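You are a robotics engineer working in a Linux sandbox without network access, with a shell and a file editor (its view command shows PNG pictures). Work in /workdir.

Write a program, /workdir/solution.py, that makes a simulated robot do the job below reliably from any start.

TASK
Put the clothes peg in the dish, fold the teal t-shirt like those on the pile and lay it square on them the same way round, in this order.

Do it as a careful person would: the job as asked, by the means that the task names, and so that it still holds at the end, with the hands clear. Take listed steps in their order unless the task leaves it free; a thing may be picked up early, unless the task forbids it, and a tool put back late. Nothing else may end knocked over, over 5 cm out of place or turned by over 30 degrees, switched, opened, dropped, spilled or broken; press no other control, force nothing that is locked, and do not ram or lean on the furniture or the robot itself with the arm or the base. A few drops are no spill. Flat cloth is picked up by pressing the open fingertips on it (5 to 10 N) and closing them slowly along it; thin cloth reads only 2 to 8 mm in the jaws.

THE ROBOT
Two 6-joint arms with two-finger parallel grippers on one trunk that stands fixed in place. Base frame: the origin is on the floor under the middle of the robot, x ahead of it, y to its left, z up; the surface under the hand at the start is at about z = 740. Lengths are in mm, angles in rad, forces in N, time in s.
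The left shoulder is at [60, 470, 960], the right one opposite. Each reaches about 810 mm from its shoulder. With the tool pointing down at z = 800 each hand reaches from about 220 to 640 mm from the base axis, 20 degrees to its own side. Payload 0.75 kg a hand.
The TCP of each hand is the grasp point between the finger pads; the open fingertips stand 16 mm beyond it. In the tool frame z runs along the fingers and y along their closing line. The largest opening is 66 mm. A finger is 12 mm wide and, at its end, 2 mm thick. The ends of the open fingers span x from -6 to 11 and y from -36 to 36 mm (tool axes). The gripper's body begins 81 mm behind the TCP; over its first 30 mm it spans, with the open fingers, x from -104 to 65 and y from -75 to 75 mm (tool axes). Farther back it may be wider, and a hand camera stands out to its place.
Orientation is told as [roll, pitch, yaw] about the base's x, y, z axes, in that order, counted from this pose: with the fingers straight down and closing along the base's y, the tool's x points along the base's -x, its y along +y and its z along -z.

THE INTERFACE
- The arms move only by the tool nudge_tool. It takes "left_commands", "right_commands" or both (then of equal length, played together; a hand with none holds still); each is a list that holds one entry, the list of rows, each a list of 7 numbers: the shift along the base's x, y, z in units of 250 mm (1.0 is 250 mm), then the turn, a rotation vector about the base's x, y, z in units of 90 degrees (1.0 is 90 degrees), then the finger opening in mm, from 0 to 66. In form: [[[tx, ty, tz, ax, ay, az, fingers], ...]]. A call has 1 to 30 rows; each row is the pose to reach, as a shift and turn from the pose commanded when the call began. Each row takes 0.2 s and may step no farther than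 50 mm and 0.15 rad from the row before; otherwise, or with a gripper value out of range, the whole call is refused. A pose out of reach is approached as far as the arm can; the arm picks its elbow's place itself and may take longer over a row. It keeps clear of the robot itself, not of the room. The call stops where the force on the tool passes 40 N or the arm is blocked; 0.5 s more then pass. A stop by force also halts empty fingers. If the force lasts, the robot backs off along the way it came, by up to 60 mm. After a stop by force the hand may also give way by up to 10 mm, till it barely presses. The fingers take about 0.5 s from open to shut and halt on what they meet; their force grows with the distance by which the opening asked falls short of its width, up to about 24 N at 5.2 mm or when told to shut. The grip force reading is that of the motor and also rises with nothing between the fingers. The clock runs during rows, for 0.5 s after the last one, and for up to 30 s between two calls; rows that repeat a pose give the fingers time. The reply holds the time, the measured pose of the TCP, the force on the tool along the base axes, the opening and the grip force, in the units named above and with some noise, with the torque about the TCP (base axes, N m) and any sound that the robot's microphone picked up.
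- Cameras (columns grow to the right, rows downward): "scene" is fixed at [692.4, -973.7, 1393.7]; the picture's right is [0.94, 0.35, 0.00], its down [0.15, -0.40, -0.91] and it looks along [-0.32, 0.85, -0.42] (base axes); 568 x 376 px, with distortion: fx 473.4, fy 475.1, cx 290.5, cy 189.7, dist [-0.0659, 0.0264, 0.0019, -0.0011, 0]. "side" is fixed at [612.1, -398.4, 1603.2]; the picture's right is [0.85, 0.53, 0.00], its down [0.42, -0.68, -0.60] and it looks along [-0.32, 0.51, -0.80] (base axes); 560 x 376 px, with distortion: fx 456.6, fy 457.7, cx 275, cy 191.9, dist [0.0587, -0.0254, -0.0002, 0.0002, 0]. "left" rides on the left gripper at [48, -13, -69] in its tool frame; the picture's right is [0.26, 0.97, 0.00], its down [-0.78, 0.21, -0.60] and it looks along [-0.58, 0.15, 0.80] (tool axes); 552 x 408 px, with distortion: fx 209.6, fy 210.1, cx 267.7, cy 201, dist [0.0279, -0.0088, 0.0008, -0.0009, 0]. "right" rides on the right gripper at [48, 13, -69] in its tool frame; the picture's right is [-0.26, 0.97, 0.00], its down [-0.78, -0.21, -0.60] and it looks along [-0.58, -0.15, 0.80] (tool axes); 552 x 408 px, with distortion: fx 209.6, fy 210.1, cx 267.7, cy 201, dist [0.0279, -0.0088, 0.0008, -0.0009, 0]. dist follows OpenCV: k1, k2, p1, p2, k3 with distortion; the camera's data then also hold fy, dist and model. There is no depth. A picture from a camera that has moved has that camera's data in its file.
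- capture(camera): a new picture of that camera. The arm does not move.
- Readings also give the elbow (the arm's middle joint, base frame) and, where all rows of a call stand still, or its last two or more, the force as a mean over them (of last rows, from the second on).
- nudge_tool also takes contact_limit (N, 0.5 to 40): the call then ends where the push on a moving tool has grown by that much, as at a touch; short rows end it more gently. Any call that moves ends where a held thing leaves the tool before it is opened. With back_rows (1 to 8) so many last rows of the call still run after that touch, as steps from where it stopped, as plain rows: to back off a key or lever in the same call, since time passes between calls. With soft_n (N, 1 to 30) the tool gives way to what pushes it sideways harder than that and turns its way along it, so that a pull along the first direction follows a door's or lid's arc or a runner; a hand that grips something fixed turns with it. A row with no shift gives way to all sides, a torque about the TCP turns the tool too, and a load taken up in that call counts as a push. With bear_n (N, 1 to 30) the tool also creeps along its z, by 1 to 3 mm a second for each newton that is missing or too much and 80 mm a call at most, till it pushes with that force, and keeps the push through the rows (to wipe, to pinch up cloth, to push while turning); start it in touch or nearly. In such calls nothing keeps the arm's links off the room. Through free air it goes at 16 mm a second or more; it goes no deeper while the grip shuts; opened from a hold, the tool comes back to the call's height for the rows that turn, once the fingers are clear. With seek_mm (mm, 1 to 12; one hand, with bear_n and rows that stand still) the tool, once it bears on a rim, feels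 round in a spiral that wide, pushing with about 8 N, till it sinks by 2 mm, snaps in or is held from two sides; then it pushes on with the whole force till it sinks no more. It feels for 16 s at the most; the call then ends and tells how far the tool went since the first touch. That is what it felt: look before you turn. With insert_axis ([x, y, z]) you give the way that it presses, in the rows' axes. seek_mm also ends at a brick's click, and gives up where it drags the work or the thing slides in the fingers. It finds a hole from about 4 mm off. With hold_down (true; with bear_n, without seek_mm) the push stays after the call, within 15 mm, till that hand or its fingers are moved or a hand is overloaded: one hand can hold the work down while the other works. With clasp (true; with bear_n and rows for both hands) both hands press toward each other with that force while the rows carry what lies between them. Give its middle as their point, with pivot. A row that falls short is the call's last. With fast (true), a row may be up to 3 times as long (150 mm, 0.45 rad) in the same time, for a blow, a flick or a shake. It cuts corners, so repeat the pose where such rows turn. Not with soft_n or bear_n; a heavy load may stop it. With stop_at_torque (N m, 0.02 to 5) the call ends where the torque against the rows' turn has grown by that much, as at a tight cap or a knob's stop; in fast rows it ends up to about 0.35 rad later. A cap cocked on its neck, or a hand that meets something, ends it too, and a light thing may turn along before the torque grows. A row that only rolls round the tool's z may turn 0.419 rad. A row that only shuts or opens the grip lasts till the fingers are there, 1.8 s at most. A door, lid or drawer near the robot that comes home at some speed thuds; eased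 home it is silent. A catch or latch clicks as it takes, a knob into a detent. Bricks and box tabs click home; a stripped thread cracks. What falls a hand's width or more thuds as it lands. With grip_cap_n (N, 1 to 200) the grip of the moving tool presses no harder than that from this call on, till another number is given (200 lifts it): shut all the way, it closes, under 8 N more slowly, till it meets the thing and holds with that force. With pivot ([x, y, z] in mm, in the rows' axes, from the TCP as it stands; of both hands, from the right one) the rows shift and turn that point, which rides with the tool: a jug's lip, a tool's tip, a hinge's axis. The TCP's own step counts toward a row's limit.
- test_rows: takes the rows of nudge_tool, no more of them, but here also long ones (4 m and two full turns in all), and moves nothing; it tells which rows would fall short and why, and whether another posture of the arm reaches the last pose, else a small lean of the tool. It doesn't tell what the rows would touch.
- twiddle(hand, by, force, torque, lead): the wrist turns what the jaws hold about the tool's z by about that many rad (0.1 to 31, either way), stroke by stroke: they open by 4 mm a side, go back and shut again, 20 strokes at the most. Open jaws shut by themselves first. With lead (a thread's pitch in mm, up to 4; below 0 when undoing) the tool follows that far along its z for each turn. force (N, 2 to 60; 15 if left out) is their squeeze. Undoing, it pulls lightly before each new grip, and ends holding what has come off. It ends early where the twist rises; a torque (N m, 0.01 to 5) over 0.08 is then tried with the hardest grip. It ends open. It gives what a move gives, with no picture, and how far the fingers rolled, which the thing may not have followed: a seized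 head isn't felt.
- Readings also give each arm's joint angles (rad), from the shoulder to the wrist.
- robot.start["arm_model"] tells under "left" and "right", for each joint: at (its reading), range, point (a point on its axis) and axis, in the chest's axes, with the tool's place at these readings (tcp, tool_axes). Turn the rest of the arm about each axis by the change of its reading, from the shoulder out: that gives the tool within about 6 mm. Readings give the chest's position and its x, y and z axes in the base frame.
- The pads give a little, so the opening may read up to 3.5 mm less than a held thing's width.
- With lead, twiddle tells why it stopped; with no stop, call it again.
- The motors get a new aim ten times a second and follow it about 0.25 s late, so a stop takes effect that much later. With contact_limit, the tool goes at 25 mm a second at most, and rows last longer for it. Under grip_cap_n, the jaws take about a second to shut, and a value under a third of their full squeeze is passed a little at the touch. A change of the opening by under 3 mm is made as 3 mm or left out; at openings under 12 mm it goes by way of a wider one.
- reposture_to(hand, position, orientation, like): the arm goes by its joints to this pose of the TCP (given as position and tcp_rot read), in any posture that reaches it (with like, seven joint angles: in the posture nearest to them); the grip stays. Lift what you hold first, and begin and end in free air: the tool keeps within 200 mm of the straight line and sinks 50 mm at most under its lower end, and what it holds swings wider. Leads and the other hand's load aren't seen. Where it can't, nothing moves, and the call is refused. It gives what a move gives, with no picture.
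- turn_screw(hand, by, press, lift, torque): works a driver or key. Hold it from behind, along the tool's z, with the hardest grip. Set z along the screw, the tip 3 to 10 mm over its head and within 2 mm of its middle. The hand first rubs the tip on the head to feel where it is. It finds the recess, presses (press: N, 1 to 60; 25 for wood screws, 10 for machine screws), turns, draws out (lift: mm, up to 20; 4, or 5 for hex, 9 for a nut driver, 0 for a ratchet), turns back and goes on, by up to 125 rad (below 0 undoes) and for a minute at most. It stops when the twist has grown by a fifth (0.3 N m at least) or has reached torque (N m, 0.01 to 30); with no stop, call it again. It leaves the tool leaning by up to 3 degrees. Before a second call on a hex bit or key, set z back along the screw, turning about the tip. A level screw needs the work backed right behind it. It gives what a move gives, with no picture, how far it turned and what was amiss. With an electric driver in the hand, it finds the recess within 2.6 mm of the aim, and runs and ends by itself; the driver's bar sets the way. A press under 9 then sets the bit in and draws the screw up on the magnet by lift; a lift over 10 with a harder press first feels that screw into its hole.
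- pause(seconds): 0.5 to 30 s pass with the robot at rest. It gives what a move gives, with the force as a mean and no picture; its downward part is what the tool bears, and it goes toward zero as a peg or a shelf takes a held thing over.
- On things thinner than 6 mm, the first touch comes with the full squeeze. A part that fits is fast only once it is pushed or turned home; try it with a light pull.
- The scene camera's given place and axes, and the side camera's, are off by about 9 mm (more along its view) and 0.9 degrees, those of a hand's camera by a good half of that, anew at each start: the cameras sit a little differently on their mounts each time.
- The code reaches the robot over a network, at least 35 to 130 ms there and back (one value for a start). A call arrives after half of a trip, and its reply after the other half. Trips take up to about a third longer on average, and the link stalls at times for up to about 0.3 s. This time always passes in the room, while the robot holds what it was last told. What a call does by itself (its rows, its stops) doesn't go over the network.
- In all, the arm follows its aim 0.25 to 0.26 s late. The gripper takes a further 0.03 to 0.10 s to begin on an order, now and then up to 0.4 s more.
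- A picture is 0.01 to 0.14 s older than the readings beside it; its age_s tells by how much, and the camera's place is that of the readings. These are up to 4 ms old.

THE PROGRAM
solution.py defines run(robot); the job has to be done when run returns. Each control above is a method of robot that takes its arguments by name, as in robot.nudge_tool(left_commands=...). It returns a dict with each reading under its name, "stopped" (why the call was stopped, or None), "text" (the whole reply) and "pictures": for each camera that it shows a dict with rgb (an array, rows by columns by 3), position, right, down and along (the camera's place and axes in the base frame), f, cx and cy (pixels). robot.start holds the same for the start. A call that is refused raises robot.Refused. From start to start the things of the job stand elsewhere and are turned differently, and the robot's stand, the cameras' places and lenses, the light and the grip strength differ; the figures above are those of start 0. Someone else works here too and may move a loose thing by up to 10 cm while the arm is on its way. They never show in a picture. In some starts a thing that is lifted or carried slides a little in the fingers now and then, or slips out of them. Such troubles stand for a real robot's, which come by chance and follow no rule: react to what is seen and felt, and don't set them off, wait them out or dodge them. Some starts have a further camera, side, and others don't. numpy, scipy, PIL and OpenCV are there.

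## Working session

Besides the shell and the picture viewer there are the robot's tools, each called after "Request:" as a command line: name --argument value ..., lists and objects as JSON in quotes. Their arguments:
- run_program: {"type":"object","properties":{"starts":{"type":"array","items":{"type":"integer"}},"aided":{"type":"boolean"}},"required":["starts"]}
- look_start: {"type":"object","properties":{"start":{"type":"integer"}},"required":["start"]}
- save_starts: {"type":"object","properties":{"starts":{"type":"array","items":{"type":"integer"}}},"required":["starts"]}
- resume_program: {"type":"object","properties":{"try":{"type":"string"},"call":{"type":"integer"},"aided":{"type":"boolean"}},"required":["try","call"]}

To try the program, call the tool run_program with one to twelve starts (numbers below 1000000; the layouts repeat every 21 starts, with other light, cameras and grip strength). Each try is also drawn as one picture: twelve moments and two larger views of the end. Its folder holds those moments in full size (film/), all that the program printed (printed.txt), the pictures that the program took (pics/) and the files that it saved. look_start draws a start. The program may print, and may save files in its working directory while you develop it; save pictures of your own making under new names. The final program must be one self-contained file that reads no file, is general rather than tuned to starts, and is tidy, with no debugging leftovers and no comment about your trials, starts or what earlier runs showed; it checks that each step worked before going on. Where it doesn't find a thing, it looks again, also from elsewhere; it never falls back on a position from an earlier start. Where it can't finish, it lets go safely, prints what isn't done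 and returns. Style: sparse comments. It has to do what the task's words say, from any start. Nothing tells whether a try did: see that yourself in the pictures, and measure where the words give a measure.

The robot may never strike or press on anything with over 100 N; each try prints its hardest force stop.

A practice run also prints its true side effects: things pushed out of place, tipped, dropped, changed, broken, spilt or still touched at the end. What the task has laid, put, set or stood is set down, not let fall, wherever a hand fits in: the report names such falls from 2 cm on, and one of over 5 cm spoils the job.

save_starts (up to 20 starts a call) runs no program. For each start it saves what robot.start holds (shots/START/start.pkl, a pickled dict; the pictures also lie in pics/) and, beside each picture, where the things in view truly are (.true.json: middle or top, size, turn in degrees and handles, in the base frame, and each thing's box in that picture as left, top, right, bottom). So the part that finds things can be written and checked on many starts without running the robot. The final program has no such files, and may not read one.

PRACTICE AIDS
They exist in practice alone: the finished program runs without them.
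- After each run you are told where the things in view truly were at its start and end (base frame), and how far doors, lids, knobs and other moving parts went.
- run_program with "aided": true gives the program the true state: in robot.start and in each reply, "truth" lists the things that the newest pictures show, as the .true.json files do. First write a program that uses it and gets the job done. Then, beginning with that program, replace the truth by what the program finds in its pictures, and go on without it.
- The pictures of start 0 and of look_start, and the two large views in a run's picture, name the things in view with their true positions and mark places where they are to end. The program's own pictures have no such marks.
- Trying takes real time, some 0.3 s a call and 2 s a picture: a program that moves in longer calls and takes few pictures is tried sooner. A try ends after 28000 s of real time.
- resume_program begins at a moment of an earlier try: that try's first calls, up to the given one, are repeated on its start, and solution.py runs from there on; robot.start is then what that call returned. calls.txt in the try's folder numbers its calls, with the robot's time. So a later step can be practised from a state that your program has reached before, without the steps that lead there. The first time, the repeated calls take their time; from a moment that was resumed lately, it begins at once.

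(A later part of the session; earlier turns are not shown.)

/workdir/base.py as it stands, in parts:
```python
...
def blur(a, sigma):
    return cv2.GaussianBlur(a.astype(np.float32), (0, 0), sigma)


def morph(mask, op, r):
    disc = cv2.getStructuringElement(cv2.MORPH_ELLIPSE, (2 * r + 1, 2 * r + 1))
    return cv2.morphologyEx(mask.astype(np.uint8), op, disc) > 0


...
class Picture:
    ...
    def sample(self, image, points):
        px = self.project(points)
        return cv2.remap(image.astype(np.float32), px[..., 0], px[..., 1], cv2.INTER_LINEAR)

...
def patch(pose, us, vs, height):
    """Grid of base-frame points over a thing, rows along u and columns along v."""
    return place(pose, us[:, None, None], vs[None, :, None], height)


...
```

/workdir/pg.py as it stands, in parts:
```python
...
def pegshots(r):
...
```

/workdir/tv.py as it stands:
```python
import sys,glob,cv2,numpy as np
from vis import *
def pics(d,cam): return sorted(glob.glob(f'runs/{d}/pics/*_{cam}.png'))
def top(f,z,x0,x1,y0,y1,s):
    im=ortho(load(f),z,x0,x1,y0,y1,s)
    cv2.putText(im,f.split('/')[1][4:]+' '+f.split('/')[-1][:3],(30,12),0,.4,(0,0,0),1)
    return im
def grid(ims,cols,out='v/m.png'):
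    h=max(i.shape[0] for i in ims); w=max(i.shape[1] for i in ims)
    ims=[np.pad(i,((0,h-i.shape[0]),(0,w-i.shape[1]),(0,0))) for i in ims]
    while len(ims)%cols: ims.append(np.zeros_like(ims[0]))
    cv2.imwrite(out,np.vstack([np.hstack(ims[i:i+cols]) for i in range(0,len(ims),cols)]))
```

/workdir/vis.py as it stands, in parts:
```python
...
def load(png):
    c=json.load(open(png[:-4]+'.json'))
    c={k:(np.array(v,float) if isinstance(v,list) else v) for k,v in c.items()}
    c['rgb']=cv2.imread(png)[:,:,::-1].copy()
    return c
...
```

```bash
cd /workdir && cat c_geo.py c_vis.py c_vis2.py
```

```text
"""Peg into the dish, then fold the t-shirt and lay it on the pile."""
import re

import cv2
import numpy as np
from scipy.optimize import least_squares, minimize
from scipy.spatial.transform import Rotation

PI = np.pi
HANDS = ("left", "right")
SIDE = {"left": 1, "right": -1}
TABLE = 740.0
OPEN = 66.0
TIP = np.array([2.5, 0.0, 16.0])
DOWN = np.diag([-1.0, 1.0, -1.0])


def vec(*a):
    return np.array(a, float)


def unit(v):
    return v / np.linalg.norm(v)


def heading(a):
    return vec(np.cos(a), np.sin(a), 0)


def turn(*v):
    return Rotation.from_rotvec(np.ravel(v)).as_matrix()


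def rotvec(R):
    return Rotation.from_matrix(R).as_rotvec()


def wrap(a, period=2 * PI):
    return (a + period / 2) % period - period / 2


def at(p, height):
    return vec(p[0], p[1], TABLE + height)


def place(pose, u, v, height=0.0):
    """Base-frame point at (u, v) of a thing that lies at pose (x, y, yaw)."""
    return at(pose, height) + heading(pose[2]) * u + heading(pose[2] + PI / 2) * v


def local(pose, p):
    c, s = np.cos(pose[2]), np.sin(pose[2])
    return (np.asarray(p)[..., :2] - pose[:2]) @ np.array([[c, -s], [s, c]])


def mirrored(half):
    return np.array(half + [(u, -v) for u, v in half[::-1] if v], float)


# Outlines in mm: u runs toward the collar, v to the left.
SHIRT = mirrored([(0, 166), (261, 166), (249, 206), (338, 260), (408, 142), (448, 54), (438, 30), (434, 0)])
STRIP = mirrored([(0, 92), (440, 92)])
PILE = mirrored([(-110, 72), (-100, 89), (89, 90), (108, 53), (98, 30), (94, 0)])
DISH = mirrored([(-75, 35), (75, 35)])
PILE_HEIGHT = 38.0


# ---------------------------------------------------------------- pictures

def blur(a, sigma):
    return cv2.GaussianBlur(a.astype(np.float32), (0, 0), sigma)


def morph(mask, op, r):
    disc = cv2.getStructuringElement(cv2.MORPH_ELLIPSE, (2 * r + 1, 2 * r + 1))
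    return cv2.morphologyEx(mask.astype(np.uint8), op, disc) > 0


def nearest_rotation(columns):
    u, _, vt = np.linalg.svd(np.array(columns, float).T)
    return u @ vt


def camera_mount(hand):
    s = SIDE[hand]
    axes = nearest_rotation([[0.26 * s, 0.97, 0], [-0.78, 0.21 * s, -0.6], [-0.58, 0.15 * s, 0.8]])
    return vec(48, -13 * s, -69), axes


class Picture:
    def __init__(self, data, hand=None):
        self.rgb = np.asarray(data["rgb"])
        self.hand = hand
        self.eye = vec(*data["position"])
        self.axes = nearest_rotation([data["right"], data["down"], data["along"]])
        self.K = np.array([[data["f"], 0, data["cx"]], [0, data.get("fy", data["f"]), data["cy"]], [0, 0, 1.0]])
        self.dist = vec(*data.get("dist", [0] * 5))
        self.pivot = self.eye
        self.free = np.ones(self.rgb.shape[:2], bool)
        if hand:
            seat, axes = camera_mount(hand)
            self.tool = self.axes @ axes.T
            self.pivot = self.eye + self.tool @ (TIP - seat)
        r, g, b = np.moveaxis(blur(self.rgb, 0.7), -1, 0)
        warm = (r > 1.02 * g) & (r > 1.12 * b)
        self.glare = (r > 225) & (r > 0.95 * g)
        self.warm = warm | self.glare
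        self.light = np.percentile(r[warm], 75) if warm.sum() > 1500 else 170.0
        self.wood = warm & (r > 0.36 * self.light)
        self.teal = (0.6 * g + 0.4 * b - r > 4 + 0.02 * g) & (g > 0.92 * b) & (g > 1.14 * r)
        self.yellow = warm & (b < 0.45 * r) & (g - b > 0.57 * (r - b)) & (r > 0.25 * self.light)
        self.dish = np.zeros(warm.shape, np.uint8)
        walls = morph(morph(self.yellow, cv2.MORPH_OPEN, 1), cv2.MORPH_CLOSE, 2).astype(np.uint8)
        for line in cv2.findContours(walls, cv2.RETR_EXTERNAL, cv2.CHAIN_APPROX_SIMPLE)[0]:
            cv2.fillConvexPoly(self.dish, cv2.convexHull(line), 1)
        self.dish = self.dish > 0

    def rays(self, px):
        n = cv2.undistortPoints(np.asarray(px, float).reshape(-1, 1, 2), self.K, self.dist).reshape(-1, 2)
        return np.c_[n, np.ones(len(n))] @ self.axes.T

    def ground(self, px, height):
        return hit(self.eye, self.rays(px), height)

    def project(self, points):
        q = (points - self.eye) @ self.axes
        x, y = np.moveaxis(q[..., :2] / np.maximum(q[..., 2:], 1.0), -1, 0)
        r2 = x * x + y * y
        k1, k2, p1, p2, k3 = self.dist
        g = 1 + r2 * (k1 + r2 * (k2 + r2 * k3))
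        u = x * g + 2 * p1 * x * y + p2 * (r2 + 2 * x * x)
        v = y * g + 2 * p2 * x * y + p1 * (r2 + 2 * y * y)
        px = np.stack([u, v], -1) * np.diag(self.K)[:2] + self.K[:2, 2]
        return np.where((r2 < 3.2)[..., None], px, -99).astype(np.float32)

    def sample(self, image, points):
        px = self.project(points)
        return cv2.remap(image.astype(np.float32), px[..., 0], px[..., 1], cv2.INTER_LINEAR)

    def correct(self, rotation, shift=(0, 0, 0)):
        self.eye = self.pivot + rotation @ (self.eye + self.tool @ shift - self.pivot)
        self.axes = rotation @ self.axes

    def fingertips(self, shift):
        seat, axes = camera_mount(self.hand)
        corners = np.array([vec(9, s * 33 - SIDE[self.hand], 13.5) for s in (-1, 1)]) - seat
        q = (corners - shift) @ axes @ self.K.T
        return corners, q[:, :2] / q[:, 2:]

    def mask_fingers(self, shift):
        """Marks what the wide-open fingers hide."""
        s = SIDE[self.hand]
        shapes = ([(7, -7), (-320, -4), (-320, 300), (-150, 300), (9, 26)],
                  [(0, -9), (260, 105), (260, 300), (42, 300), (-15, 16)])
        hidden = np.zeros(self.free.shape, np.uint8)
        for tip, shape in zip(self.fingertips(shift)[1][::s], shapes):
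            cv2.fillPoly(hidden, [np.int32(tip + np.array(shape) * (s, 1))], 1)
        self.free = hidden == 0

    def rim(self, mask):
        """Rays through a mask's border, and through points just outside it."""
        mask = morph(mask, cv2.MORPH_OPEN, 1)
        lines = cv2.findContours(mask.astype(np.uint8), cv2.RETR_EXTERNAL, cv2.CHAIN_APPROX_NONE)[0]
        q = np.vstack([c[::2, 0] for c in lines if len(c) > 30] + [np.zeros((1, 2), int)])
        soft = blur(mask, 2)
        n = -np.c_[cv2.Sobel(soft, -1, 1, 0)[q[:, 1], q[:, 0]], cv2.Sobel(soft, -1, 0, 1)[q[:, 1], q[:, 0]]]
        n /= np.linalg.norm(n, axis=1, keepdims=True) + 1e-9
        inside = ((q > 4) & (q < np.array(mask.shape[::-1]) - 5)).all(1)
        q, n = q[inside], n[inside]
        x, y = np.rint(q + 4 * n).astype(int).T
        keep = self.free[y, x] & self.free[q[:, 1], q[:, 0]] & (self.wood | self.glare)[y, x]
        q, n = q[keep] + 0.5 * n[keep], n[keep]
        if len(q) < 10:
            return np.zeros((0, 3)), np.zeros((0, 3))
        return self.rays(q), self.rays(q + np.c_[-n[:, 1], n[:, 0]])


def hit(eye, rays, height):
    return eye + rays * (TABLE + height - eye[2]) / np.minimum(rays[:, 2:], -1e-3)


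def mount_shift(pic):
    """How far a hand camera sits off its seat (tool axes), from where it sees the open fingertips."""
    corners, expected = pic.fingertips(np.zeros(3))
    dark = morph(blur(pic.rgb.max(-1), 0.7) < 0.3 * pic.light + 4, cv2.MORPH_OPEN, 1).astype(np.uint8)
    normal, moment = 0.002 * np.eye(3), np.zeros(3)
    for s, corner, (u, v) in zip((-1, 1), corners, np.rint(expected).astype(int)):
        labels = cv2.connectedComponents(dark[v - 36:v + 48, u - 42:u + 43])[1]
        low = labels[-1][labels[-1] > 0]
        if not len(low):
            return None
        y, x = np.nonzero(labels == np.bincount(low).argmax())
        out = -y - 0.8 * s * x
        found = np.c_[x - 42, y - 36][out >= out.max() - 1].mean(0)
        if np.abs(found).max() > 33:
            return None
        ray = unit(pic.rays(found + (u, v))[0] @ pic.tool)
        across = np.eye(3) - np.outer(ray, ray)
        normal += across
        moment += across @ corner
    return np.linalg.solve(normal, moment)


def grain_turn(pic):
    """Turn about the base's x and z that makes the table's grain run straight along y."""
    seen = morph(pic.wood & pic.free & ~pic.yellow, cv2.MORPH_ERODE, 3)
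    log = np.log(pic.rgb.sum(-1) + 20.0)
    fine, coarse = (blur(log * seen, s) / np.maximum(blur(seen, s), 1e-3) for s in (0.7, 2.5))
    grain = np.clip(fine - coarse, -0.04, 0.04)
    seen = morph(seen, cv2.MORPH_ERODE, 2)
    y, x = np.nonzero(seen)
    if len(x) < 12000:
        return None
    rays = pic.rays(np.c_[x, y])
    steep = rays[:, 2] < -0.3 * np.linalg.norm(rays, axis=1)
    x, y, rays = x[steep], y[steep], rays[steep]
    gx, gy = cv2.Sobel(grain, -1, 1, 0) * seen, cv2.Sobel(grain, -1, 0, 1) * seen
    a, b, c = (blur(m, 5)[y, x] for m in (gx * gx, gx * gy, gy * gy))
    lined = np.hypot(a - c, 2 * b) > 0.6 * (a + c)
    if lined.sum() < 1500:
        return None
    angle = 0.5 * np.arctan2(2 * b, a - c)[lined]
    n = np.cross(rays[lined], np.c_[-np.sin(angle), np.cos(angle), 0 * angle] @ pic.axes.T)
    n /= np.linalg.norm(n, axis=1, keepdims=True)
    slope, w = np.c_[-n[:, 2], n[:, 0]], np.zeros(2)
    for spread in (0.12, 0.08, 0.05, 0.03, 0.03):
        miss = n[:, 1] + slope @ w
        weighted = slope.T / (1 + (miss / spread) ** 2) ** 2
        w -= np.linalg.solve(weighted @ slope + 0.01 * np.eye(2), weighted @ miss)
    values = grain[y, x] / grain[y, x].std()

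    def smear(w, step):
        d = rays @ turn(w[0], 0, w[1]).T
        band = np.arctan2(d[:, 0], -d[:, 2]) / step
        band -= band.min()
        i, f = np.r_[band, band + 1].astype(int), np.r_[1 - band % 1, band % 1]
        return -np.sum(np.bincount(i, f * np.tile(values, 2)) ** 2 / (np.bincount(i, f) + 30))

    for step in (0.008, 0.004):
        simplex = w + 2 * step * np.array([[0, 0], [1, 0], [0, 1]])
        best = minimize(smear, w, (step,), "Nelder-Mead", options=dict(initial_simplex=simplex, xatol=3e-4, fatol=50))
        w = best.x
    return w if -best.fun > 0.08 * len(values) and np.abs(w).max() < 0.2 else None


def search(pics, colour, outline, height, yaws, taken=()):
    """Rough pose (x, y, yaw) of an outline among the patches of a colour, or None."""
    cell, size = 6.0, 50
    xs, ys = np.arange(-200, 1150, cell), np.arange(-900, 1100, cell)
    grid = np.stack(np.meshgrid(xs, ys, [TABLE + height], indexing="ij"), -1)[:, :, 0]
    yes, no = np.zeros((2,) + grid.shape[:2], np.float32)
    for pic in pics:
        weight = 3.0 if pic.hand else 1.0
        mask = getattr(pic, colour)
        yes += weight * pic.sample(mask & pic.free, grid)
        no += weight * pic.sample(pic.wood & ~mask & pic.free, grid)
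    votes = (yes - no) / (yes + no + 0.3)
    for pose, shape in taken:
        corners = np.array([place(pose, *q)[:2] for q in shape])
        cv2.fillPoly(votes, [np.int32((corners - (xs[0], ys[0]))[:, ::-1] / cell)], -0.3)
    middle = (outline.max(0) + outline.min(0)) / 2
    best = (0.35, None)
    for yaw in yaws:
        corners = np.array([place((0, 0, yaw), *q)[:2] for q in outline - middle])
        inner = np.zeros((2 * size + 1,) * 2, np.float32)
        cv2.fillPoly(inner, [np.int32(np.rint(corners[:, ::-1] / cell + size))], 1)
        ring = morph(inner, cv2.MORPH_DILATE, 4) - inner
        score = cv2.filter2D(votes, -1, 0.75 * inner / inner.sum() - 0.25 * ring / ring.sum())
        i, j = np.unravel_index(score.argmax(), score.shape)
        if score[i, j] > best[0]:
            best = (score[i, j], vec(*place((xs[i], ys[j], yaw), *-middle)[:2], yaw))
    return best[1]


def fit(pic, colour, outline, heights, guess, reach=30.0, focus=None):
    """Pose of an outline that best meets a colour's border in a picture, or None.

    The camera's tilt is fitted with it. With focus (a point, a radius) only the border near there counts.
    """
    rays, beside = pic.rim(getattr(pic, colour))
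    edges = np.roll(outline, -1, 0) - outline
    lengths = np.linalg.norm(edges, axis=1)
    normals = np.c_[-edges[:, 1], edges[:, 0]] / lengths[:, None]
    middle = outline.mean(0) if focus is None else local(guess, focus[0])
    centre = place(guess, *middle)

    def pose_of(x):
        return vec(*place((*(centre[:2] + x[:2]), guess[2] + x[2]), *-middle)[:2], guess[2] + x[2])

    def points(x, rays, height):
        tilt = turn(x[3], x[4], 0)
        eye = pic.pivot + tilt @ (pic.eye - pic.pivot) + (0, 0, x[5])
        return local(pose_of(x), hit(eye, rays @ tilt.T, height))

    x = np.zeros(6)
    prior = vec(reach, reach, 0.15, 0.015, 0.025, 3)
    for gate in (1.6 * reach, reach, 0.6 * reach, 10, 6, 5):
        low = points(x, rays, heights[0])
        along = points(x, beside, heights[0]) - low
        outward = np.c_[-along[:, 1], along[:, 0]] / (np.linalg.norm(along, axis=1, keepdims=True) + 1e-9)
        offsets = np.array([points(x, rays, h)[:, None] - outline for h in heights])
        level = (offsets * normals).sum(-1).argmin(0)
        offset = np.take_along_axis(offsets, level[None, ..., None], 0)[0]
        share = np.clip((offset * edges).sum(-1) / lengths ** 2, 0, 1)
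        gap = np.linalg.norm(offset - share[..., None] * edges, axis=-1) + 1e3 * (outward @ normals.T < 0.6)
        keep = gap.min(1) < gate
        if focus is not None:
            keep &= np.linalg.norm(low - middle, axis=1) < focus[1]
        if keep.sum() < 25:
            return None
        edge = gap.argmin(1)[keep]
        height = np.array(heights)[level[keep, edge]][:, None]
        noise = (2 + 0.012 * np.linalg.norm(hit(pic.eye, rays[keep], 0) - pic.eye, axis=1)) * (keep.sum() / 80) ** 0.5

        def misses(x):
            return ((points(x, rays[keep], height) - outline[edge]) * normals[edge]).sum(1)

        def residuals(x):
            e = misses(x)
            return np.r_[e / noise / (1 + (3 * e / gate) ** 2) ** 0.25, x / prior]

        x = least_squares(residuals, x, x_scale=prior, max_nfev=15).x
    spread = np.linalg.eigvalsh(normals[edge].T @ normals[edge])[0]
    return pose_of(x) if spread > 4 else None




def patch(pose, us, vs, height):
    """Grid of base-frame points over a thing, rows along u and columns along v."""
    return place(pose, us[:, None, None], vs[None, :, None], height)


def find_peg(pic, near, radius, trust=0.0):
    """Pose of the peg, headed toward its knob: a short dark slot between two wooden legs.

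    trust is the log odds that the knob points the same way as in near.
    """
    span = np.arange(-radius - 80, radius + 80.0)
    points = patch((*near[:2], 0), span, span, 12)
    sharp = np.linalg.norm(points - pic.eye, axis=-1) < 560
    light = pic.sample(np.log(pic.rgb[..., 0] + 12.0), points)
    wood = pic.sample(pic.warm & pic.free & ~pic.yellow, points) * sharp
    centre, size = (len(span) / 2, len(span) / 2), light.shape

    def shifted(a, du, dv):
        return np.roll(a, (-du, -dv), (0, 1))

    def slots(angle):
        M = cv2.getRotationMatrix2D(centre, -np.degrees(angle), 1)
        grey, warm = (cv2.warpAffine(a, M, size) for a in (light, wood))
        line, legs = cv2.blur(grey, (3, 15)), cv2.blur(warm, (3, 45))
        depth = np.minimum(shifted(line, 0, 5), shifted(line, 0, -5)) - line
        inner = [shifted(depth, d, 0) for d in (-18, 0, 18)]
        score = 0.5 * (np.min(inner, 0) + np.mean(inner, 0))
        score -= np.clip(np.maximum(shifted(depth, 45, 0), shifted(depth, -45, 0)), 0, 9)
        score *= (np.minimum(shifted(legs, 0, 5), shifted(legs, 0, -5)) > 0.8) & inside
        i, j = np.unravel_index(score.argmax(), size)
        return score[i, j], angle, i, j

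    inside = np.hypot(span[:, None], span) < radius
    best = max(map(slots, np.arange(0, PI, PI / 24)), key=lambda s: s[0])
    score, angle, i, j = max(map(slots, best[1] + np.arange(-3, 4) * 0.025), key=lambda s: s[0])
    pic.score = score  # dev
    if score < 0.17:
        return None
    slot = vec(*place((*near[:2], angle), span[i], span[j])[:2], angle)
    odds = knob_odds(pic, slot) + (trust * np.cos(near[2] - angle) if trust else 0)
    pic.odds = knob_odds(pic, slot), odds  # dev
    return vec(*place(slot, 18 * np.sign(odds), 0)[:2], angle + (odds < 0) * PI)


def knob_odds(pic, slot):
    """Log odds that the knob lies ahead of the slot: the peg's two flanks run on at that end only."""
    points = patch(slot, np.arange(-75, 76.0), np.arange(-16, 17.0), 12)
    grey = cv2.blur(pic.sample(np.log(pic.rgb.sum(-1) + 30.0), points), (1, 7))
    slope = np.abs(cv2.Sobel(grey, -1, 1, 0)) * morph(pic.sample(pic.free, points) > 0.9, cv2.MORPH_ERODE, 4)
    flanks = np.minimum(slope[:, 6:13].max(1), slope[:, 20:27].max(1)) + 0.008
    return np.log(flanks[-32:-7].mean() / flanks[7:32].mean())


class Emblem:
    """The print on a shirt, remembered from one picture to find the shirt's pose in others."""

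    def __init__(self, pic, pose, us, height):
        self.us, self.vs = np.arange(*us, 2.0), np.arange(-66, 67, 2.0)
        self.ink, self.seen = self.read(pic, pose, self.us, self.vs, height)

    @staticmethod
    def read(pic, pose, us, vs, height):
        r, g, _ = np.moveaxis(blur(pic.rgb, 0.7), -1, 0)
        plain = np.median((r / (g + 8))[pic.teal]) if pic.teal.any() else 0.4
        ink = np.clip((r / (g + 8) - plain) / (1 - plain) * 1.4 - 0.2, 0, 1)
        points = patch(pose, us, vs, height)
        seen = pic.sample(pic.free & (g > 0.2 * pic.light), points)
        return blur(pic.sample(ink, points) * seen, 1.2), seen

    def locate(self, pic, guess, focus, height, margin=20):
        us, vs = (a[0] + 2.0 * np.arange(-margin, len(a) + margin) for a in (self.us, self.vs))
        u, v = local(guess, focus)
        weight = np.float32(self.seen / (1 + ((self.us[:, None] - u) ** 2 + (self.vs - v) ** 2) / 70 ** 2))
        best = (0.55, None)
        for yaw in np.arange(-0.15, 0.151, 0.015):
            pose = vec(*place((*focus[:2], guess[2] + yaw), -u, -v)[:2], guess[2] + yaw)
            ink, seen = self.read(pic, pose, us, vs, height)
            both, theirs, mine = (cv2.matchTemplate(a, b * weight, cv2.TM_CCORR) for a, b in
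                                  ((ink, self.ink), (ink * ink, np.float32(1)), (seen, self.ink ** 2)))
            score = both / np.sqrt(np.abs(theirs * mine) + 1)
            i, j = np.unravel_index(score.argmax(), score.shape)
            if score[i, j] > best[0]:
                best = (score[i, j], vec(*place(pose, 2 * (i - margin), 2 * (j - margin))[:2], pose[2]))
        pic.score = best[0]  # dev
        return best[1]


def edge_of(pic, pose, u, side, height=4.0):
    """How far from a thing's centre line the cloth ends at u on that side, or None."""
    vs = np.arange(56, 170.0)
    points = patch(pose, u + np.arange(-24, 25, 4.0), side * vs, height)
    bare = (pic.sample(pic.warm & pic.free, points) > 0.5) & (pic.sample(pic.teal, points) < 0.5)
    cloth = pic.sample(pic.teal & pic.free, points) > 0.5
    found = [vs[i] - 1 for i, row in zip(bare.argmax(1), cloth) if row[max(i - 8, 0):i].any()]
    return np.median(found) if len(found) > 3 else None


def extent(pic, pose, height):
    """Where the cloth around a pose ends: [[near, right], [far, left]]."""
    span = np.arange(-190, 191, 2.0)
    cloth = morph(pic.sample(pic.teal & pic.free, patch(pose, span, span, height)) > 0.5, cv2.MORPH_OPEN, 2)
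    labels = cv2.connectedComponents(cloth.astype(np.uint8))[1]
    points = span[np.argwhere(labels == np.bincount(labels[cloth], minlength=1).argmax())]
    return np.array([points.min(0), points.max(0)])
```

```bash
cd /workdir && cat c_arm.py; cat dev.py; cat pg.py
```

```text
# -------------------------------------------------------------------- arms

class Trouble(Exception):
    pass


def tool(yaw, lean=0.0):
    """Tool axes with the fingers leaning toward the heading yaw and closing across it."""
    return turn(0, 0, yaw) @ turn(0, -lean, 0) @ DOWN


def yaw_of(R):
    return np.arctan2(-R[0, 1], R[1, 1])


def other(hand):
    return HANDS[hand == "left"]


def from_shoulder(hand, p):
    return np.asarray(p) - (60, 470 * SIDE[hand], 960)


def bearing(hand, p):
    d = from_shoulder(hand, p)
    return np.arctan2(d[1], d[0])


def lean_and_yaw(hand, p, R):
    """R as a tilt and a yaw; the yaw is counted so that the wrist never turns through its stop."""
    axis = np.cross((0, 0, -1), R[:, 2])
    tilt = axis / np.sinc(np.arccos(np.clip(-R[2, 2], -1, 1)) / PI)
    yaw = rotvec(turn(-tilt) @ R @ DOWN)[2]
    return *tilt, bearing(hand, p) + wrap(yaw - bearing(hand, p))


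def wrist_of(hand, tip, R):
    return from_shoulder(hand, tip - R @ (TIP + (0, 0, 200)))


def slack(hand, tip, R):
    """How far the wrist stays inside the arm's reach."""
    w = wrist_of(hand, tip, R)
    r = np.hypot(w[0], w[1])
    low = 300 - np.hypot(r - 302.4, w[2] - 46.3) if w[2] < 90 and r > 302 else np.inf
    return min(600 - np.linalg.norm(w), low)


def within_reach(hand, tip, R):
    """R, leaned away from the shoulder as far as the reach asks."""
    if slack(hand, tip, R) >= 11:
        return R
    axis = unit(np.cross(R[:, 2], from_shoulder(hand, tip)))
    for angle in np.arange(0, 1.6, 0.005):
        if not slack(hand, tip, turn(axis * angle) @ R) < min(11, slack(hand, tip, turn(axis * (angle + 0.05)) @ R)):
            break
    return turn(axis * angle) @ R


def level_grip(hand, p, yaw, lean=0.0):
    """Tool axes near (yaw, lean) that reach p with both fingertips on the table."""
    options = [(d, a) for d in np.arange(-1.52, 1.53, 0.04) for a in np.arange(-0.66, 0.67, 0.02)]
    for d, a in sorted(options, key=lambda o: 2 * o[0] ** 2 + (o[1] - lean) ** 2):
        if slack(hand, at(p, -8), tool(yaw + d, a)) >= 16:
            return tool(yaw + d, a)
    raise Trouble(f"the {hand} hand cannot reach [{p[0]:.0f}, {p[1]:.0f}]")


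def rows_needed(start, end):
    (a, A, _), (b, B, _) = start, end
    return int(max(np.linalg.norm(rotvec(B @ A.T)) / 0.147, np.linalg.norm(b - B @ TIP - a + A @ TIP) / 49)) + 1


def between(start, end, f):
    (a, A, ga), (b, B, gb) = start, end
    return a + (b - a) * f, turn(rotvec(B @ A.T) * f) @ A, ga + (gb - ga) * f


class Skew:
    """How a hand is turned from its reading: offsets of its joints and its camera, fitted to the table's grain."""

    def __init__(self, hand):
        self.hand, self.offsets, self.seen = hand, np.zeros(7), np.zeros((0, 8))

    def levers(self, tip, R):
        w, up = wrist_of(self.hand, tip, R), vec(0, 0, 1)
        pitch = unit(np.cross(up, w))
        forearm = turn(pitch * np.arccos(min(np.linalg.norm(w) / 606, 1))) @ unit(w)
        axes = [up, pitch, forearm, unit(np.cross(forearm, R[:, 2])), R[:, 2], R[:, 0], R[:, 1]]
        return np.array(axes).T * np.radians([0.5, 0.8, 2.2, 1.6, 1.8, 0.6, 0.6])

    def of_camera(self, tip, R):
        return self.levers(tip, R) @ self.offsets

    def of_fingers(self, tip, R):
        return turn(self.levers(tip, R)[:, :5] @ self.offsets[:5])

    def undone(self, tip, R):
        """The axes to ask for so that the fingers truly stand as R."""
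        return self.of_fingers(tip, self.of_fingers(tip, R).T @ R).T @ R

    def learn(self, tip, R, about_x_and_z):
        self.seen = np.vstack([self.seen, np.c_[self.levers(tip, R)[::2], about_x_and_z]])
        A, y, weight = self.seen[:, :7], self.seen[:, 7], 1
        for _ in range(5):
            self.offsets = np.linalg.solve((A.T * weight) @ A + 0.005 ** 2 * np.eye(7), (A.T * weight) @ y)
            weight = 1 / (1 + ((A @ self.offsets - y) / 0.01) ** 2)


class Arms:
    """Both arms, moved by their fingertips. A pose is (tip, axes, opening); None keeps a part as it is."""

    def __init__(self, robot):
        self.robot, self.last = robot, robot.start
        self.skew = {h: Skew(h) for h in HANDS}
        self.mount = {h: None for h in HANDS}
        self.command = {h: self.reading(h) for h in HANDS}
        self.opening = {h: OPEN if self.gap(h) > 8 else 0.0 for h in HANDS}

    def reading(self, hand):
        R = Rotation.from_euler("xyz", self.last[hand + "_tcp_rot"]).as_matrix() @ DOWN
        return vec(*self.last[hand + "_position"]), R

    def tip(self, hand):
        tcp, R = self.reading(hand)
        return tcp + R @ TIP

    def aim(self, hand):
        tcp, R = self.command[hand]
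        return tcp + R @ TIP

    def axes(self, hand):
        R = self.command[hand][1]
        return self.skew[hand].of_fingers(self.aim(hand), R) @ R

    def gap(self, hand):
        return self.last[hand + "_finger_gap"]

    def play(self, paths, **options):
        """Runs rows of poses; False if the robot ended them early."""
        count = max(map(len, paths.values()))
        for first in range(0, count, 30):
            commands, ends = {}, {}
            for hand, path in paths.items():
                tcp0, R0 = self.command[hand]
                rows, ends[hand] = [], []
                for tip, R, opening in (path + path[-1:] * count)[first:min(first + 30, count)]:
                    tcp = tip - R @ TIP
                    ends[hand].append((tcp, R))
                    rows.append(np.r_[(tcp - tcp0) / 250, rotvec(R @ R0.T) / (PI / 2), opening].tolist())
                commands[hand + "_commands"] = [rows]
            self.last = self.robot.nudge_tool(**commands, **options)
            short = re.findall(r"(left|right) hand out of reach.*?row (\d+).*?short by ([\d.]+) mm", self.last["text"])
            last_row = min([int(row) for _, row, _ in short] + [len(rows)]) - 1
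            for hand in paths:
                self.command[hand] = self.reading(hand) if self.last["stopped"] else ends[hand][last_row]
                self.opening[hand] = commands[hand + "_commands"][0][last_row][-1]
            for hand, _, miss in short:
                (tcp, R), asked = self.reading(hand), self.command[hand][0]
                away = tcp + (0, 0, 8) - asked
                self.command[hand] = asked + away * min(1, float(miss) / np.linalg.norm(away)), R
            dev.log(self, paths)  # dev
            if short or self.last["stopped"]:
                return False
        return True

    def move(self, ways, step=45.0, **options):
        """Straight lines through each hand's poses, in step with each other."""
        paths = {h: [(self.aim(h), self.command[h][1], self.opening[h])] for h in ways}
        here = {h: paths[h][0] for h in ways}
        for poses in zip(*ways.values()):
            there = {}
            for h, (p, R, g) in zip(ways, poses):
                p = here[h][0] if p is None else p
                there[h] = p, here[h][1] if R is None else self.skew[h].undone(p, R), here[h][2] if g is None else g
            ends = {h: [np.r_[p, g, lean_and_yaw(h, p, R)] for p, R, g in (here[h], there[h])] for h in ways}
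            n = int(max(max(np.linalg.norm(b[:3] - a[:3]) / step, np.linalg.norm(b[4:] - a[4:]) / 0.14)
                        for a, b in ends.values())) + 1
            for f in np.arange(1, n + 1) / n:
                row = {h: a + (b - a) * f for h, (a, b) in ends.items()}
                row = {h: (q[:3], within_reach(h, q[:3], turn(q[4:7]) @ tool(q[7])), q[3]) for h, q in row.items()}
                parts = max(rows_needed(paths[h][-1], row[h]) for h in ways)
                for h in ways:
                    paths[h] += [between(paths[h][-1], row[h], k / parts) for k in range(1, parts + 1)]
            here = there
        return self.play({h: paths[h][1:] for h in ways}, **options)

    def shift(self, shifts, opening=None):
        return self.move({h: [(self.aim(h) + d, None, opening)] for h, d in shifts.items()})

    def go(self, hand, *poses, step=45.0, **options):
        return self.move({hand: list(poses)}, step, **options)

    def follow(self, ways, step=25.0):
        """Like move, but halts at each pose to make up for how far the soft joints hang below their aim."""
        for poses in zip(*ways.values()):
            sag = {h: (0, 0, np.clip(self.aim(h)[2] - self.tip(h)[2], -4, 20)) for h in ways}
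            self.move({h: [(p + sag[h], R, g)] for h, (p, R, g) in zip(ways, poses)}, step)
            if self.last["stopped"]:
                return

    def press(self, heights, force):
        """Lowers the fingertips onto surfaces at about these heights till they bear on them."""
        drops = {h: self.tip(h)[2] - TABLE - height + 2 for h, height in heights.items()}
        for _ in range(4):
            self.move({h: [(self.aim(h) - (0, 0, d), None, None)] for h, d in drops.items()}, 15)
            push = {h: self.last[h + "_ft_force"][2] for h in drops}
            drops = {h: force + 3 - f for h, f in push.items() if f < force and self.aim(h)[2] > TABLE + heights[h] - 24}
            if not drops:
                break

    def picture(self, data, hand):
        pic = Picture(data, hand)
        if self.gap(hand) > 63:
            if self.mount[hand] is None:
                self.mount[hand] = mount_shift(pic)
            pic.mask_fingers(np.zeros(3) if self.mount[hand] is None else self.mount[hand])
        skew, pose = self.skew[hand], (pic.pivot, pic.tool)
        expected = skew.of_camera(*pose)
        pic.correct(turn(expected), np.zeros(3) if self.mount[hand] is None else self.mount[hand])
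        rest = grain_turn(pic)
        if rest is not None:
            skew.learn(*pose, expected[::2] + rest)
            pic.correct(turn(skew.of_camera(*pose) - expected))
        dev.note("look", hand, rest if rest is None else np.degrees(rest), np.degrees(skew.of_camera(*pose)), self.mount[hand])  # dev
        return pic

    def look(self, hand):
        reply = self.robot.capture(camera=hand)
        pic = self.picture(reply["pictures"][hand], hand)
        dev.seen(reply, pic)  # dev
        return pic

    def overview(self, hand, p, yaw, lean, distance, ahead=0.3):
        """A picture of p from above, with the fingers out of the way."""
        R = tool(yaw, lean)
        tip = p + R @ (TIP - camera_mount(hand)[0] - distance * unit(vec(-ahead, 0.05 * SIDE[hand], 1)))
        self.rise(hand, 170)
        self.go(hand, (tip, R, OPEN))
        return self.look(hand)

    def rise(self, hand, height):
        if self.aim(hand)[2] < TABLE + height - 20:
            self.go(hand, (at(self.aim(hand), height), None, None))

    def park(self, hand):
        if SIDE[hand] * self.aim(hand)[1] < 290 or self.aim(hand)[2] < TABLE + 170:
            self.rise(hand, 130)
            self.go(hand, (vec(330, 330 * SIDE[hand], TABLE + 240), tool(0), OPEN))

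    def pinch(self, grips, height, width):
        """Pinches up cloth at (point, axes) for each hand; gives where the fingertips touched it."""
        self.move({h: [(at(p, height + 55), R, width), (at(p, height + 15), R, width)] for h, (p, R) in grips.items()}, 25)
        self.press({h: height for h in grips}, 9)
        touched = {h: at(self.tip(h), 0) for h in grips}
        closing = [*np.arange(width - 5, 2, -5), 0, 0, 0]
        if not self.play({h: [(self.aim(h) - (0, 0, 1.5 + 0.7 * (i % 2)), self.command[h][1], g) for i, g in enumerate(closing)]
                          for h in grips}):
            self.shift({h: (0, 0, -5) for h in grips}, 0)
        self.move({h: [(at(self.aim(h), height + 42), None, 0)] for h in grips}, 25)
        return touched

    def smooth(self, hands, height, width):
        """Presses a pinch of cloth back down and spreads it out again."""
        self.press({h: height for h in hands}, 6)
        self.move({h: [(None, None, g) for g in np.linspace(12, width, 8)] for h in hands})
        self.shift({h: (0, 0, 70) for h in hands})

    def holds(self, hand):
        return self.opening[hand] < 8 and self.gap(hand) > 1.5

    def let_go(self, hands, opening=30.0, lift=70.0):
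        self.move({h: [(self.aim(h) + (0, 0, z), None, opening) for z in (1, 2, 3, lift)] for h in hands}, 25)
import numpy as np, time, sys, os, pickle, json
T0=time.time(); N=[0]; TRUTH=[[]]
def fmt(a):
    if isinstance(a,(np.ndarray,list,tuple)): return '['+','.join(fmt(x) for x in a)+']'
    if isinstance(a,dict): return ' '.join(f'{k}:{fmt(v)}' for k,v in a.items())
    if isinstance(a,(float,np.floating)): return f'{a:.0f}' if abs(a)>=10 else f'{a:.1f}' if abs(a)>=2 else f'{a:.2f}'
    return str(a)
def note(*a):
    with open('notes.txt','a') as f: print('   ',*map(fmt,a),file=f)
def who():
    f=sys._getframe(2); o=[]
    while f and f.f_code.co_name!='run':
        if f.f_code.co_name not in('move','play','go','shift','<dictcomp>'): o.append(f.f_code.co_name)
        f=f.f_back
    return '<'.join(o[:2])
def log(s,hands):
    N[0]+=1; L=s.last
    o=f"[{N[0]}] {who()} t={L['time_s']:.0f}"
    f=lambda v:','.join(f'{x:.0f}' for x in v)
    for h in hands: o+=f" |{h[0]} {f(s.tip(h))} lag={f(s.aim(h)-s.tip(h))} F={f(L[h+'_ft_force'])} gap={L[h+'_finger_gap']}"
    extra=[l.replace('out of reach, approached as far as the arm can','OUT')[:150] for l in L['text'].split('\n') if not l.startswith(('left_','right_','chest','time_s','stops so')) and 'joints allow' not in l]
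    with open('notes.txt','a') as f: print(o,*extra,file=f)
def seen(reply,pic):
    N[0]+=1; TRUTH[0]=reply.get('truth',[]); pic.n=N[0]
    np.save(f'cam{N[0]:03d}.npy',np.vstack([pic.eye,pic.axes.T,pic.pivot]))
    with open('notes.txt','a') as f: print(f'[{N[0]}] pic {pic.hand} {who()}',file=f)
def snap(robot,tag,cams=('side',)):
    for c in cams:
        try: r=robot.capture(camera=c)
        except robot.Refused: r=robot.capture(camera='scene')
        N[0]+=1; TRUTH[0]=r.get('truth',[])
        import cv2
        for k,p in r['pictures'].items():
            cv2.imwrite(f'snap_{tag}_{k}.png',np.asarray(p['rgb'])[:,:,::-1])
            json.dump({a:(np.asarray(b).tolist()) for a,b in p.items() if a!='rgb'},open(f'snap_{tag}_{k}.json','w'))
    for t in TRUTH[0]:
        if t['name']=='teal t-shirt': note('TRUE',tag,'shirt',t['own_corners'],'neck',t['neck'],'top',t['top_z'])
        elif t['name'].startswith('folded'): note('TRUE',tag,'pile',t['centre'],t['yaw']+90)
def variant():
    return int(os.getcwd().split('start')[-1].split('_')[0])//21

def save(job,tag):
    a=job.arms
    d={k:v for k,v in job.__dict__.items() if k not in('robot','arms') and type(v).__name__!='Emblem'}
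    em={k:v.__dict__ for k,v in job.__dict__.items() if type(v).__name__=='Emblem'}
    pickle.dump((d,em,{k:({h:x.__dict__ for h,x in v.items()} if k=='skew' else v) for k,v in a.__dict__.items() if k not in('robot','last')}),open(f'state_{tag}.pkl','wb'))
    note('SAVED',tag,'after call',N[0])
def restore(job,tag,run,Emblem):
    import glob
    k=os.getcwd().split('start')[-1].split('_')[0]
    d,em,a=pickle.load(open(f'/workdir/runs/{run}_start{k}/state_{tag}.pkl','rb'))
    for h,x in a.pop('skew').items(): job.arms.skew[h].__dict__.update(x)
    job.__dict__.update(d); job.arms.__dict__.update(a)
    for n,v in em.items():
        e=Emblem.__new__(Emblem); e.__dict__.update(v); setattr(job,n,e)

def corners(job,tag,yaw=None):
    import cv2
    from base import local,vec,HANDS
    robot,arms=job.robot,job.arms
    r=robot.capture(camera='side' if 'side' in robot.start['pictures'] or job.__dict__.get('has_side') else 'scene'); N[0]+=1
    p=next(iter(r['pictures'].values()))
    cv2.imwrite(f'snap_{tag}.png',np.asarray(p['rgb'])[:,:,::-1])
    T=r.get('truth',[]); t=[t for t in T if t['name']=='teal t-shirt']
    if not t: return
    t=t[0]; P=sorted([t for t in T if t['name'].startswith('folded')],key=lambda t:-t['centre'][2])
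    if yaw is None:
        if not P: return
        pose=vec(*P[0]['centre'][:2],np.radians(P[0]['yaw']+90))
    else: pose=vec(*((arms.tip('left')+arms.tip('right'))/2)[:2],yaw)
    note('C',tag,[[*local(pose,vec(*c)),c[2]-740] for c in t['own_corners']+[t['neck']]],t['top_z'],[arms.gap(h) for h in HANDS], [[*q['centre'][:2],q['yaw']+90] for q in P] if yaw is None else '')
    if tag in('laid','end','patted'): note('K',tag,[local(pose,vec(*c)) for c in t['corners']],local(pose,vec(*t['centre'])),t['lies_open'])

PROBE=[None]
def probe(tag,hands):
    if PROBE[0] is None: return
    from base import local,vec,place,FOLD,SIDE,PUFF
    job,views=PROBE[0]; arms=job.arms
    for h in hands:
        tw=dict(arms.twist); pic=arms.look(h); arms.twist=tw
        tip=pic.pivot+pic.axes@__import__('base').camera_mount(h)[1].T@vec(2.5,0,16)
        pic.eye=pic.eye+(0,0,740+5-tip[2])
        seen=job.emblem.locate(pic,views[h],place(views[h],FOLD,SIDE[h]*70),PUFF)
        note('P',tag,h,None if seen is None else (local(seen,tip),seen[2]),pic.score,views[h][2],local(views[h],tip))
    t=[t for t in TRUTH[0] if t['name']=='teal t-shirt']
    if t: note('T',tag,[local(job.strip,vec(*c)) for c in t[0]['own_corners']+[t[0]['neck']]])

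def true_peg():
    return [[*t['centre'],np.radians(t['yaw']+180),t['tilt']] for t in TRUTH[0] if t['name']=='clothes peg']
from rp import *
import sys
def pegshots(r):
    S={p.n:p for p in shots(r)}; out=[]; n=None
    for l in open(f'runs/{r}/notes.txt'):
        m=re.match(r'\[(\d+)\] pic',l)
        if m: n=int(m[1])
        if l.startswith('    peg '):
            w=l.split()
            out.append((S[n],vec(*eval(w[2])),None if w[3]=='None' else vec(*eval(w[3]))))
    return out
if __name__=='__main__':
    ims=[]
    for r in sys.argv[1:]:
        for p,g,s in pegshots(r):
            if s is None: continue
            im=frame(p,s,12,(100,-100),(35,-35),.5); cv2.putText(im,r[9:],(2,12),0,.45,(0,0,255),1)
            for u in (50,-50): cv2.line(im,(0,int(200-2*u)),(25,int(200-2*u)),(255,0,0),1)
            ims.append(im)
    grid(ims,11,'v/a.png')
```

```bash
cd /workdir && cat rp.py; python3 pg.py 026_start110 026_start138 026_start143 026_start52; grep -E "^    (peg|dish|survey)|pick_peg|set_peg" runs/026_start110/notes.txt | cut -c1-200
```

```text
from base import *
import glob,cv2
from vis import load
from tv import grid
def shots(run):
    """corrected hand pictures of a run: list of (call, Picture)"""
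    fs=sorted(f for f in glob.glob(f'runs/{run}/pics/*.png') if f.endswith(('left.png','right.png')) and '/000_' not in f)
    cs=sorted(glob.glob(f'runs/{run}/cam*.npy')); out=[]
    L=[l for l in open(f'runs/{run}/notes.txt') if l.startswith('    look')]
    for f,c in zip(fs,cs):
        h=f.split('_')[-1][:-4]; p=Picture(load(f),h); a=np.load(c)
        m=[l for l in L if f'look {h}' in l][-1].split()[-1]
        p.mask_fingers(np.zeros(3) if m=='None' else vec(*eval(m)))
        p.eye,p.axes,p.pivot=a[0],a[1:4].T,a[4]; p.n=int(c[-7:-4]); p.f=f; out.append(p)
    return out
def masks(p,s=.6):
    im=p.rgb[:,:,::-1].copy(); 
    for m,c in ((p.dish,(0,0,255)),(p.teal,(255,255,0)),(p.wood,(255,0,255))):
        im[m&~morph(m,cv2.MORPH_ERODE,1)]=c
    return cv2.resize(im,None,fx=s,fy=s,interpolation=cv2.INTER_AREA)
def frame(p,pose,h,us=(150,-150),vs=(130,-130),s=1.):
    return p.sample(p.rgb[:,:,::-1],patch(pose,np.arange(*us,-s),np.arange(*vs,-s),h)).astype(np.uint8)
def draw(im,outline,u0=150,v0=130,s=1.,c=(0,0,255)):
    cv2.polylines(im,[np.int32(np.rint((vec(u0,v0)-outline)[:,::-1]/s))],True,c,1); return im
def named(run,tag):
    """pictures taken just before a note that begins with tag"""
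    S={p.n:p for p in shots(run)}; out=[]; n=None
    for l in open(f'runs/{run}/notes.txt'):
        m=re.match(r'\[(\d+)\] pic',l)
        if m: n=int(m[1])
        if l.strip().startswith(tag): out.append(S[n])
    return out
    survey [254,90,-0.00] [371,432,-0.00] [538,456,1.60] [352,-158,3.1]
    peg right [352,-158,3.1] [334,-157,3.2] 1.01 [-1.34,-1.34] [[334,-154,748,3.2,0]]
[3] pick_peg<put_peg_in_dish t=5 |r 335,-160,771 lag=-1,4,-9 F=2,0,3 gap=39.6
[4] press<pick_peg t=6 |r 334,-160,740 lag=-0,3,-10 F=1,1,11 gap=39.9
[5] pick_peg<put_peg_in_dish t=7 |r 334,-160,740 lag=-0,3,-5 F=3,2,1 gap=39.6
[6] pick_peg<put_peg_in_dish t=9 |r 333,-162,740 lag=1,5,-5 F=3,2,3 gap=12.9
[7] pick_peg<put_peg_in_dish t=10 |r 329,-167,781 lag=5,10,4 F=-1,-1,-4 gap=12.9
[9] press<set_peg t=14 |r 323,-147,741 lag=1,5,-8 F=-0,-2,4 gap=12.9
[10] press<set_peg t=15 |r 324,-146,740 lag=0,4,-11 F=-2,-4,11 gap=12.9
[11] set_peg<relay_peg t=16 |r 326,-145,740 lag=-2,3,-11 F=0,-2,8 gap=27.1
[12] set_peg<relay_peg t=18 |r 324,-147,825 lag=4,9,5 F=-1,-1,-4 gap=27.4
    peg left [325,-148,1.98] [337,-164,5.1] 0.38 [-1.77,-0.87] [[323,-147,748,1.97,0]]
    peg left [337,-164,5.1] [341,-172,5.1] 0.34 [-2.4,-3.3] [[323,-147,748,1.97,0]]
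    floor = self.pick_peg(hand, peg) if stayed else None
  File "solution.py", line 802, in pick_peg
```

View /workdir/v/a.png

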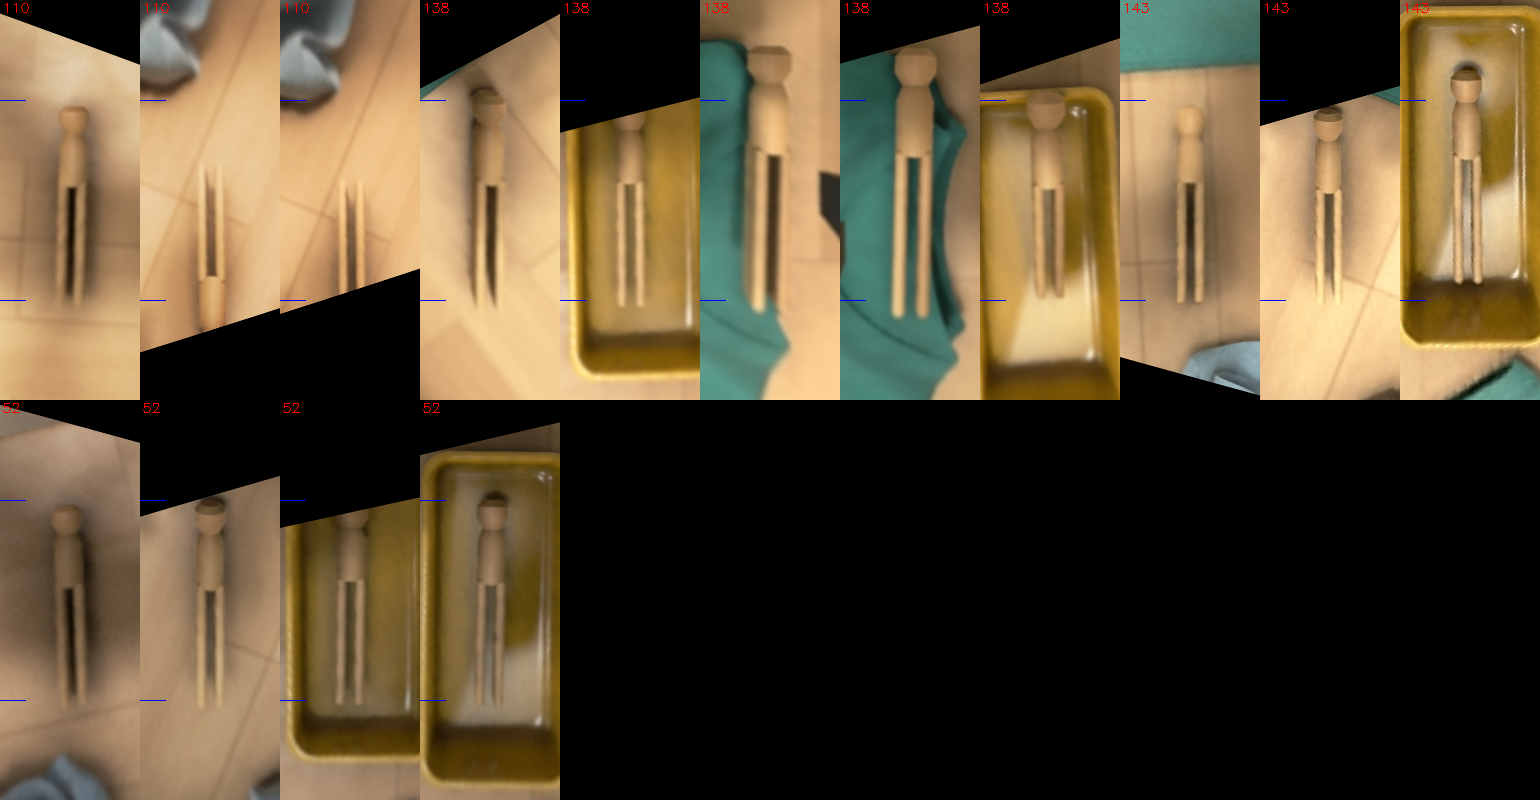

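```bash
cd /workdir && cat pg2.py; echo ------; cat pg7.py; ls runs | cut -c1-3 | uniq -c | tr '\n' ' '; grep -c "^    peg " runs/02[2-6]*/notes.txt | tr '\n' ' '
```

```text
from pg import *
import pickle,json,os
T={}
for f in glob.glob('shots/*/pics/*.true.json'):
    k=int(f.split('/')[1])%21
    t=json.load(open(f)); t=t if isinstance(t,list) else t.get('things',t)
    for q in t:
        if q['name']=='clothes peg': T[k]=vec(*q['centre'][:2],np.radians(q['yaw'])+PI)
print(sorted(T))
D=[]; seen=set()
for r in sorted(os.listdir('runs'))[::-1]:
    if not os.path.exists(f'runs/{r}/notes.txt'): continue
    k=int(r.split('start')[1].split('_')[0])
    if k in seen: continue
    try: P=pegshots(r)
    except Exception as e: continue
    if not P: continue
    seen.add(k)
    for i,(p,g,s) in enumerate(P):
        if s is not None: D.append((r,i,p,s,T.get(k%21) if i==0 else None))
pickle.dump((D,T),open('pegs.pkl','wb')); print(len(D),len(seen))
------
from rp import *
import pickle
D,T=pickle.load(open('pegs.pkl','rb'))
o=[]
for n,(r,i,p,s,t) in enumerate(D):
    if s[1]>350:
        q=find_peg(p,s+(0,0,PI*(n in(3,16))*0),130,.9)
        m=[u for u in range(30,90,2) if p.sample(p.dish,patch(q,vec(-u,u),vec(0),12)).min()>.5]
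        o.append((n,max(m+[0])))
print(o)
P=named('022_start142','strip')
for p in P[:1]:
    print([[edge_of(p,vec(226,-18,.2),u,s) for u in (40,130,216,300,380)] for s in(1,-1)])
grid([frame(p,vec(438,28,.2),4,(250,-250),(190,-190),1.3) for p in P],3,'v/a.png')
      1 002       3 003       5 004       1 005       7 006       8 007       6 008       4 009       4 010       4 011       1 012       1 013       1 014       1 015       4 016       8 017       8 018       8 019       8 020       8 021       8 022       1 023       1 024       6 025       8 026 runs/022_start126/notes.txt:3 runs/022_start127/notes.txt:2 runs/022_start130/notes.txt:3 runs/022_start132/notes.txt:3 runs/022_start138/notes.txt:2 runs/022_start140/notes.txt:5 runs/022_start142/notes.txt:2 runs/022_start144/notes.txt:2 runs/023_start130/notes.txt:0 runs/024_start138/notes.txt:0 runs/025_start130/notes.txt:0 runs/025_start138/notes.txt:0 runs/025_start24/notes.txt:0 runs/025_start29/notes.txt:0 runs/025_start30/notes.txt:0 runs/025_start34/notes.txt:0 runs/026_start110/notes.txt:3 runs/026_start127/notes.txt:2 runs/026_start130/notes.txt:3 runs/026_start138/notes.txt:7 runs/026_start142/notes.txt:2 runs/026_start143/notes.txt:3 runs/026_start145/notes.txt:3 runs/026_start52/notes.txt:6 
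```

```bash
cd /workdir && cat > pg8.py <<'E'
from pg import *
import pickle,os
D=[]
for r in sorted(os.listdir('runs')):
    if int(r[:3])<16 or not os.path.exists(f'runs/{r}/notes.txt'): continue
    try: P=pegshots(r)
    except Exception as e: print(r,e); continue
    for i,(p,g,s) in enumerate(P):
        for k in ('wood','teal','glare'): delattr(p,k)
        D.append((r,i,p,g,s))
pickle.dump(D,open('pegs2.pkl','wb')); print(len(D),sum(d[4] is None for d in D))
E
python3 pg8.py; ls -la pegs2.pkl
```

```text
181 11
-rw-r--r-- 1 agent agent 285519414 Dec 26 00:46 pegs2.pkl
```

```bash
cd /workdir && cat > pg9.py <<'E'
from rp import *
import pickle
D=pickle.load(open('pegs2.pkl','rb'))
us=np.arange(-110,111.0)
A=[[],[],[],[]]
for r,i,p,g,s in D:
    if s is None: continue
    pts=patch(s,us,np.arange(-16,17.0),12)
    grey=cv2.blur(p.sample(np.log(p.rgb.sum(-1)+30.0),pts),(1,3))
    seen=morph(p.sample(p.free,pts)>.9,cv2.MORPH_ERODE,4)[:,6:27].all(1)
    slope=np.abs(cv2.Sobel(grey,-1,1,0))
    fl=np.minimum(slope[:,6:12].max(1),slope[:,21:27].max(1))
    cl=np.minimum(slope[:,13:16].max(1),slope[:,17:20].max(1))
    dp=np.minimum(grey[:,10:13].max(1),grey[:,20:23].max(1))-grey[:,15:18].mean(1)
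    for a,x in zip(A,(fl,cl,dp)):
        x=x/np.median(x[(us>-35)&(us<0)]); im=np.repeat(np.clip(60+140*x,0,255)[:,None],3,1); im[~seen]=(120,0,0); a.append(im)
    A[3].append(p.sample(p.rgb[:,:,::-1],pts)[:,16])
im=np.hstack([np.array(a) for a in A]).astype(np.uint8)
cv2.imwrite('v/a.png',cv2.resize(im,None,fx=1.6,fy=4,interpolation=cv2.INTER_NEAREST))
E
python3 pg9.py
```

```text
(no output)
```

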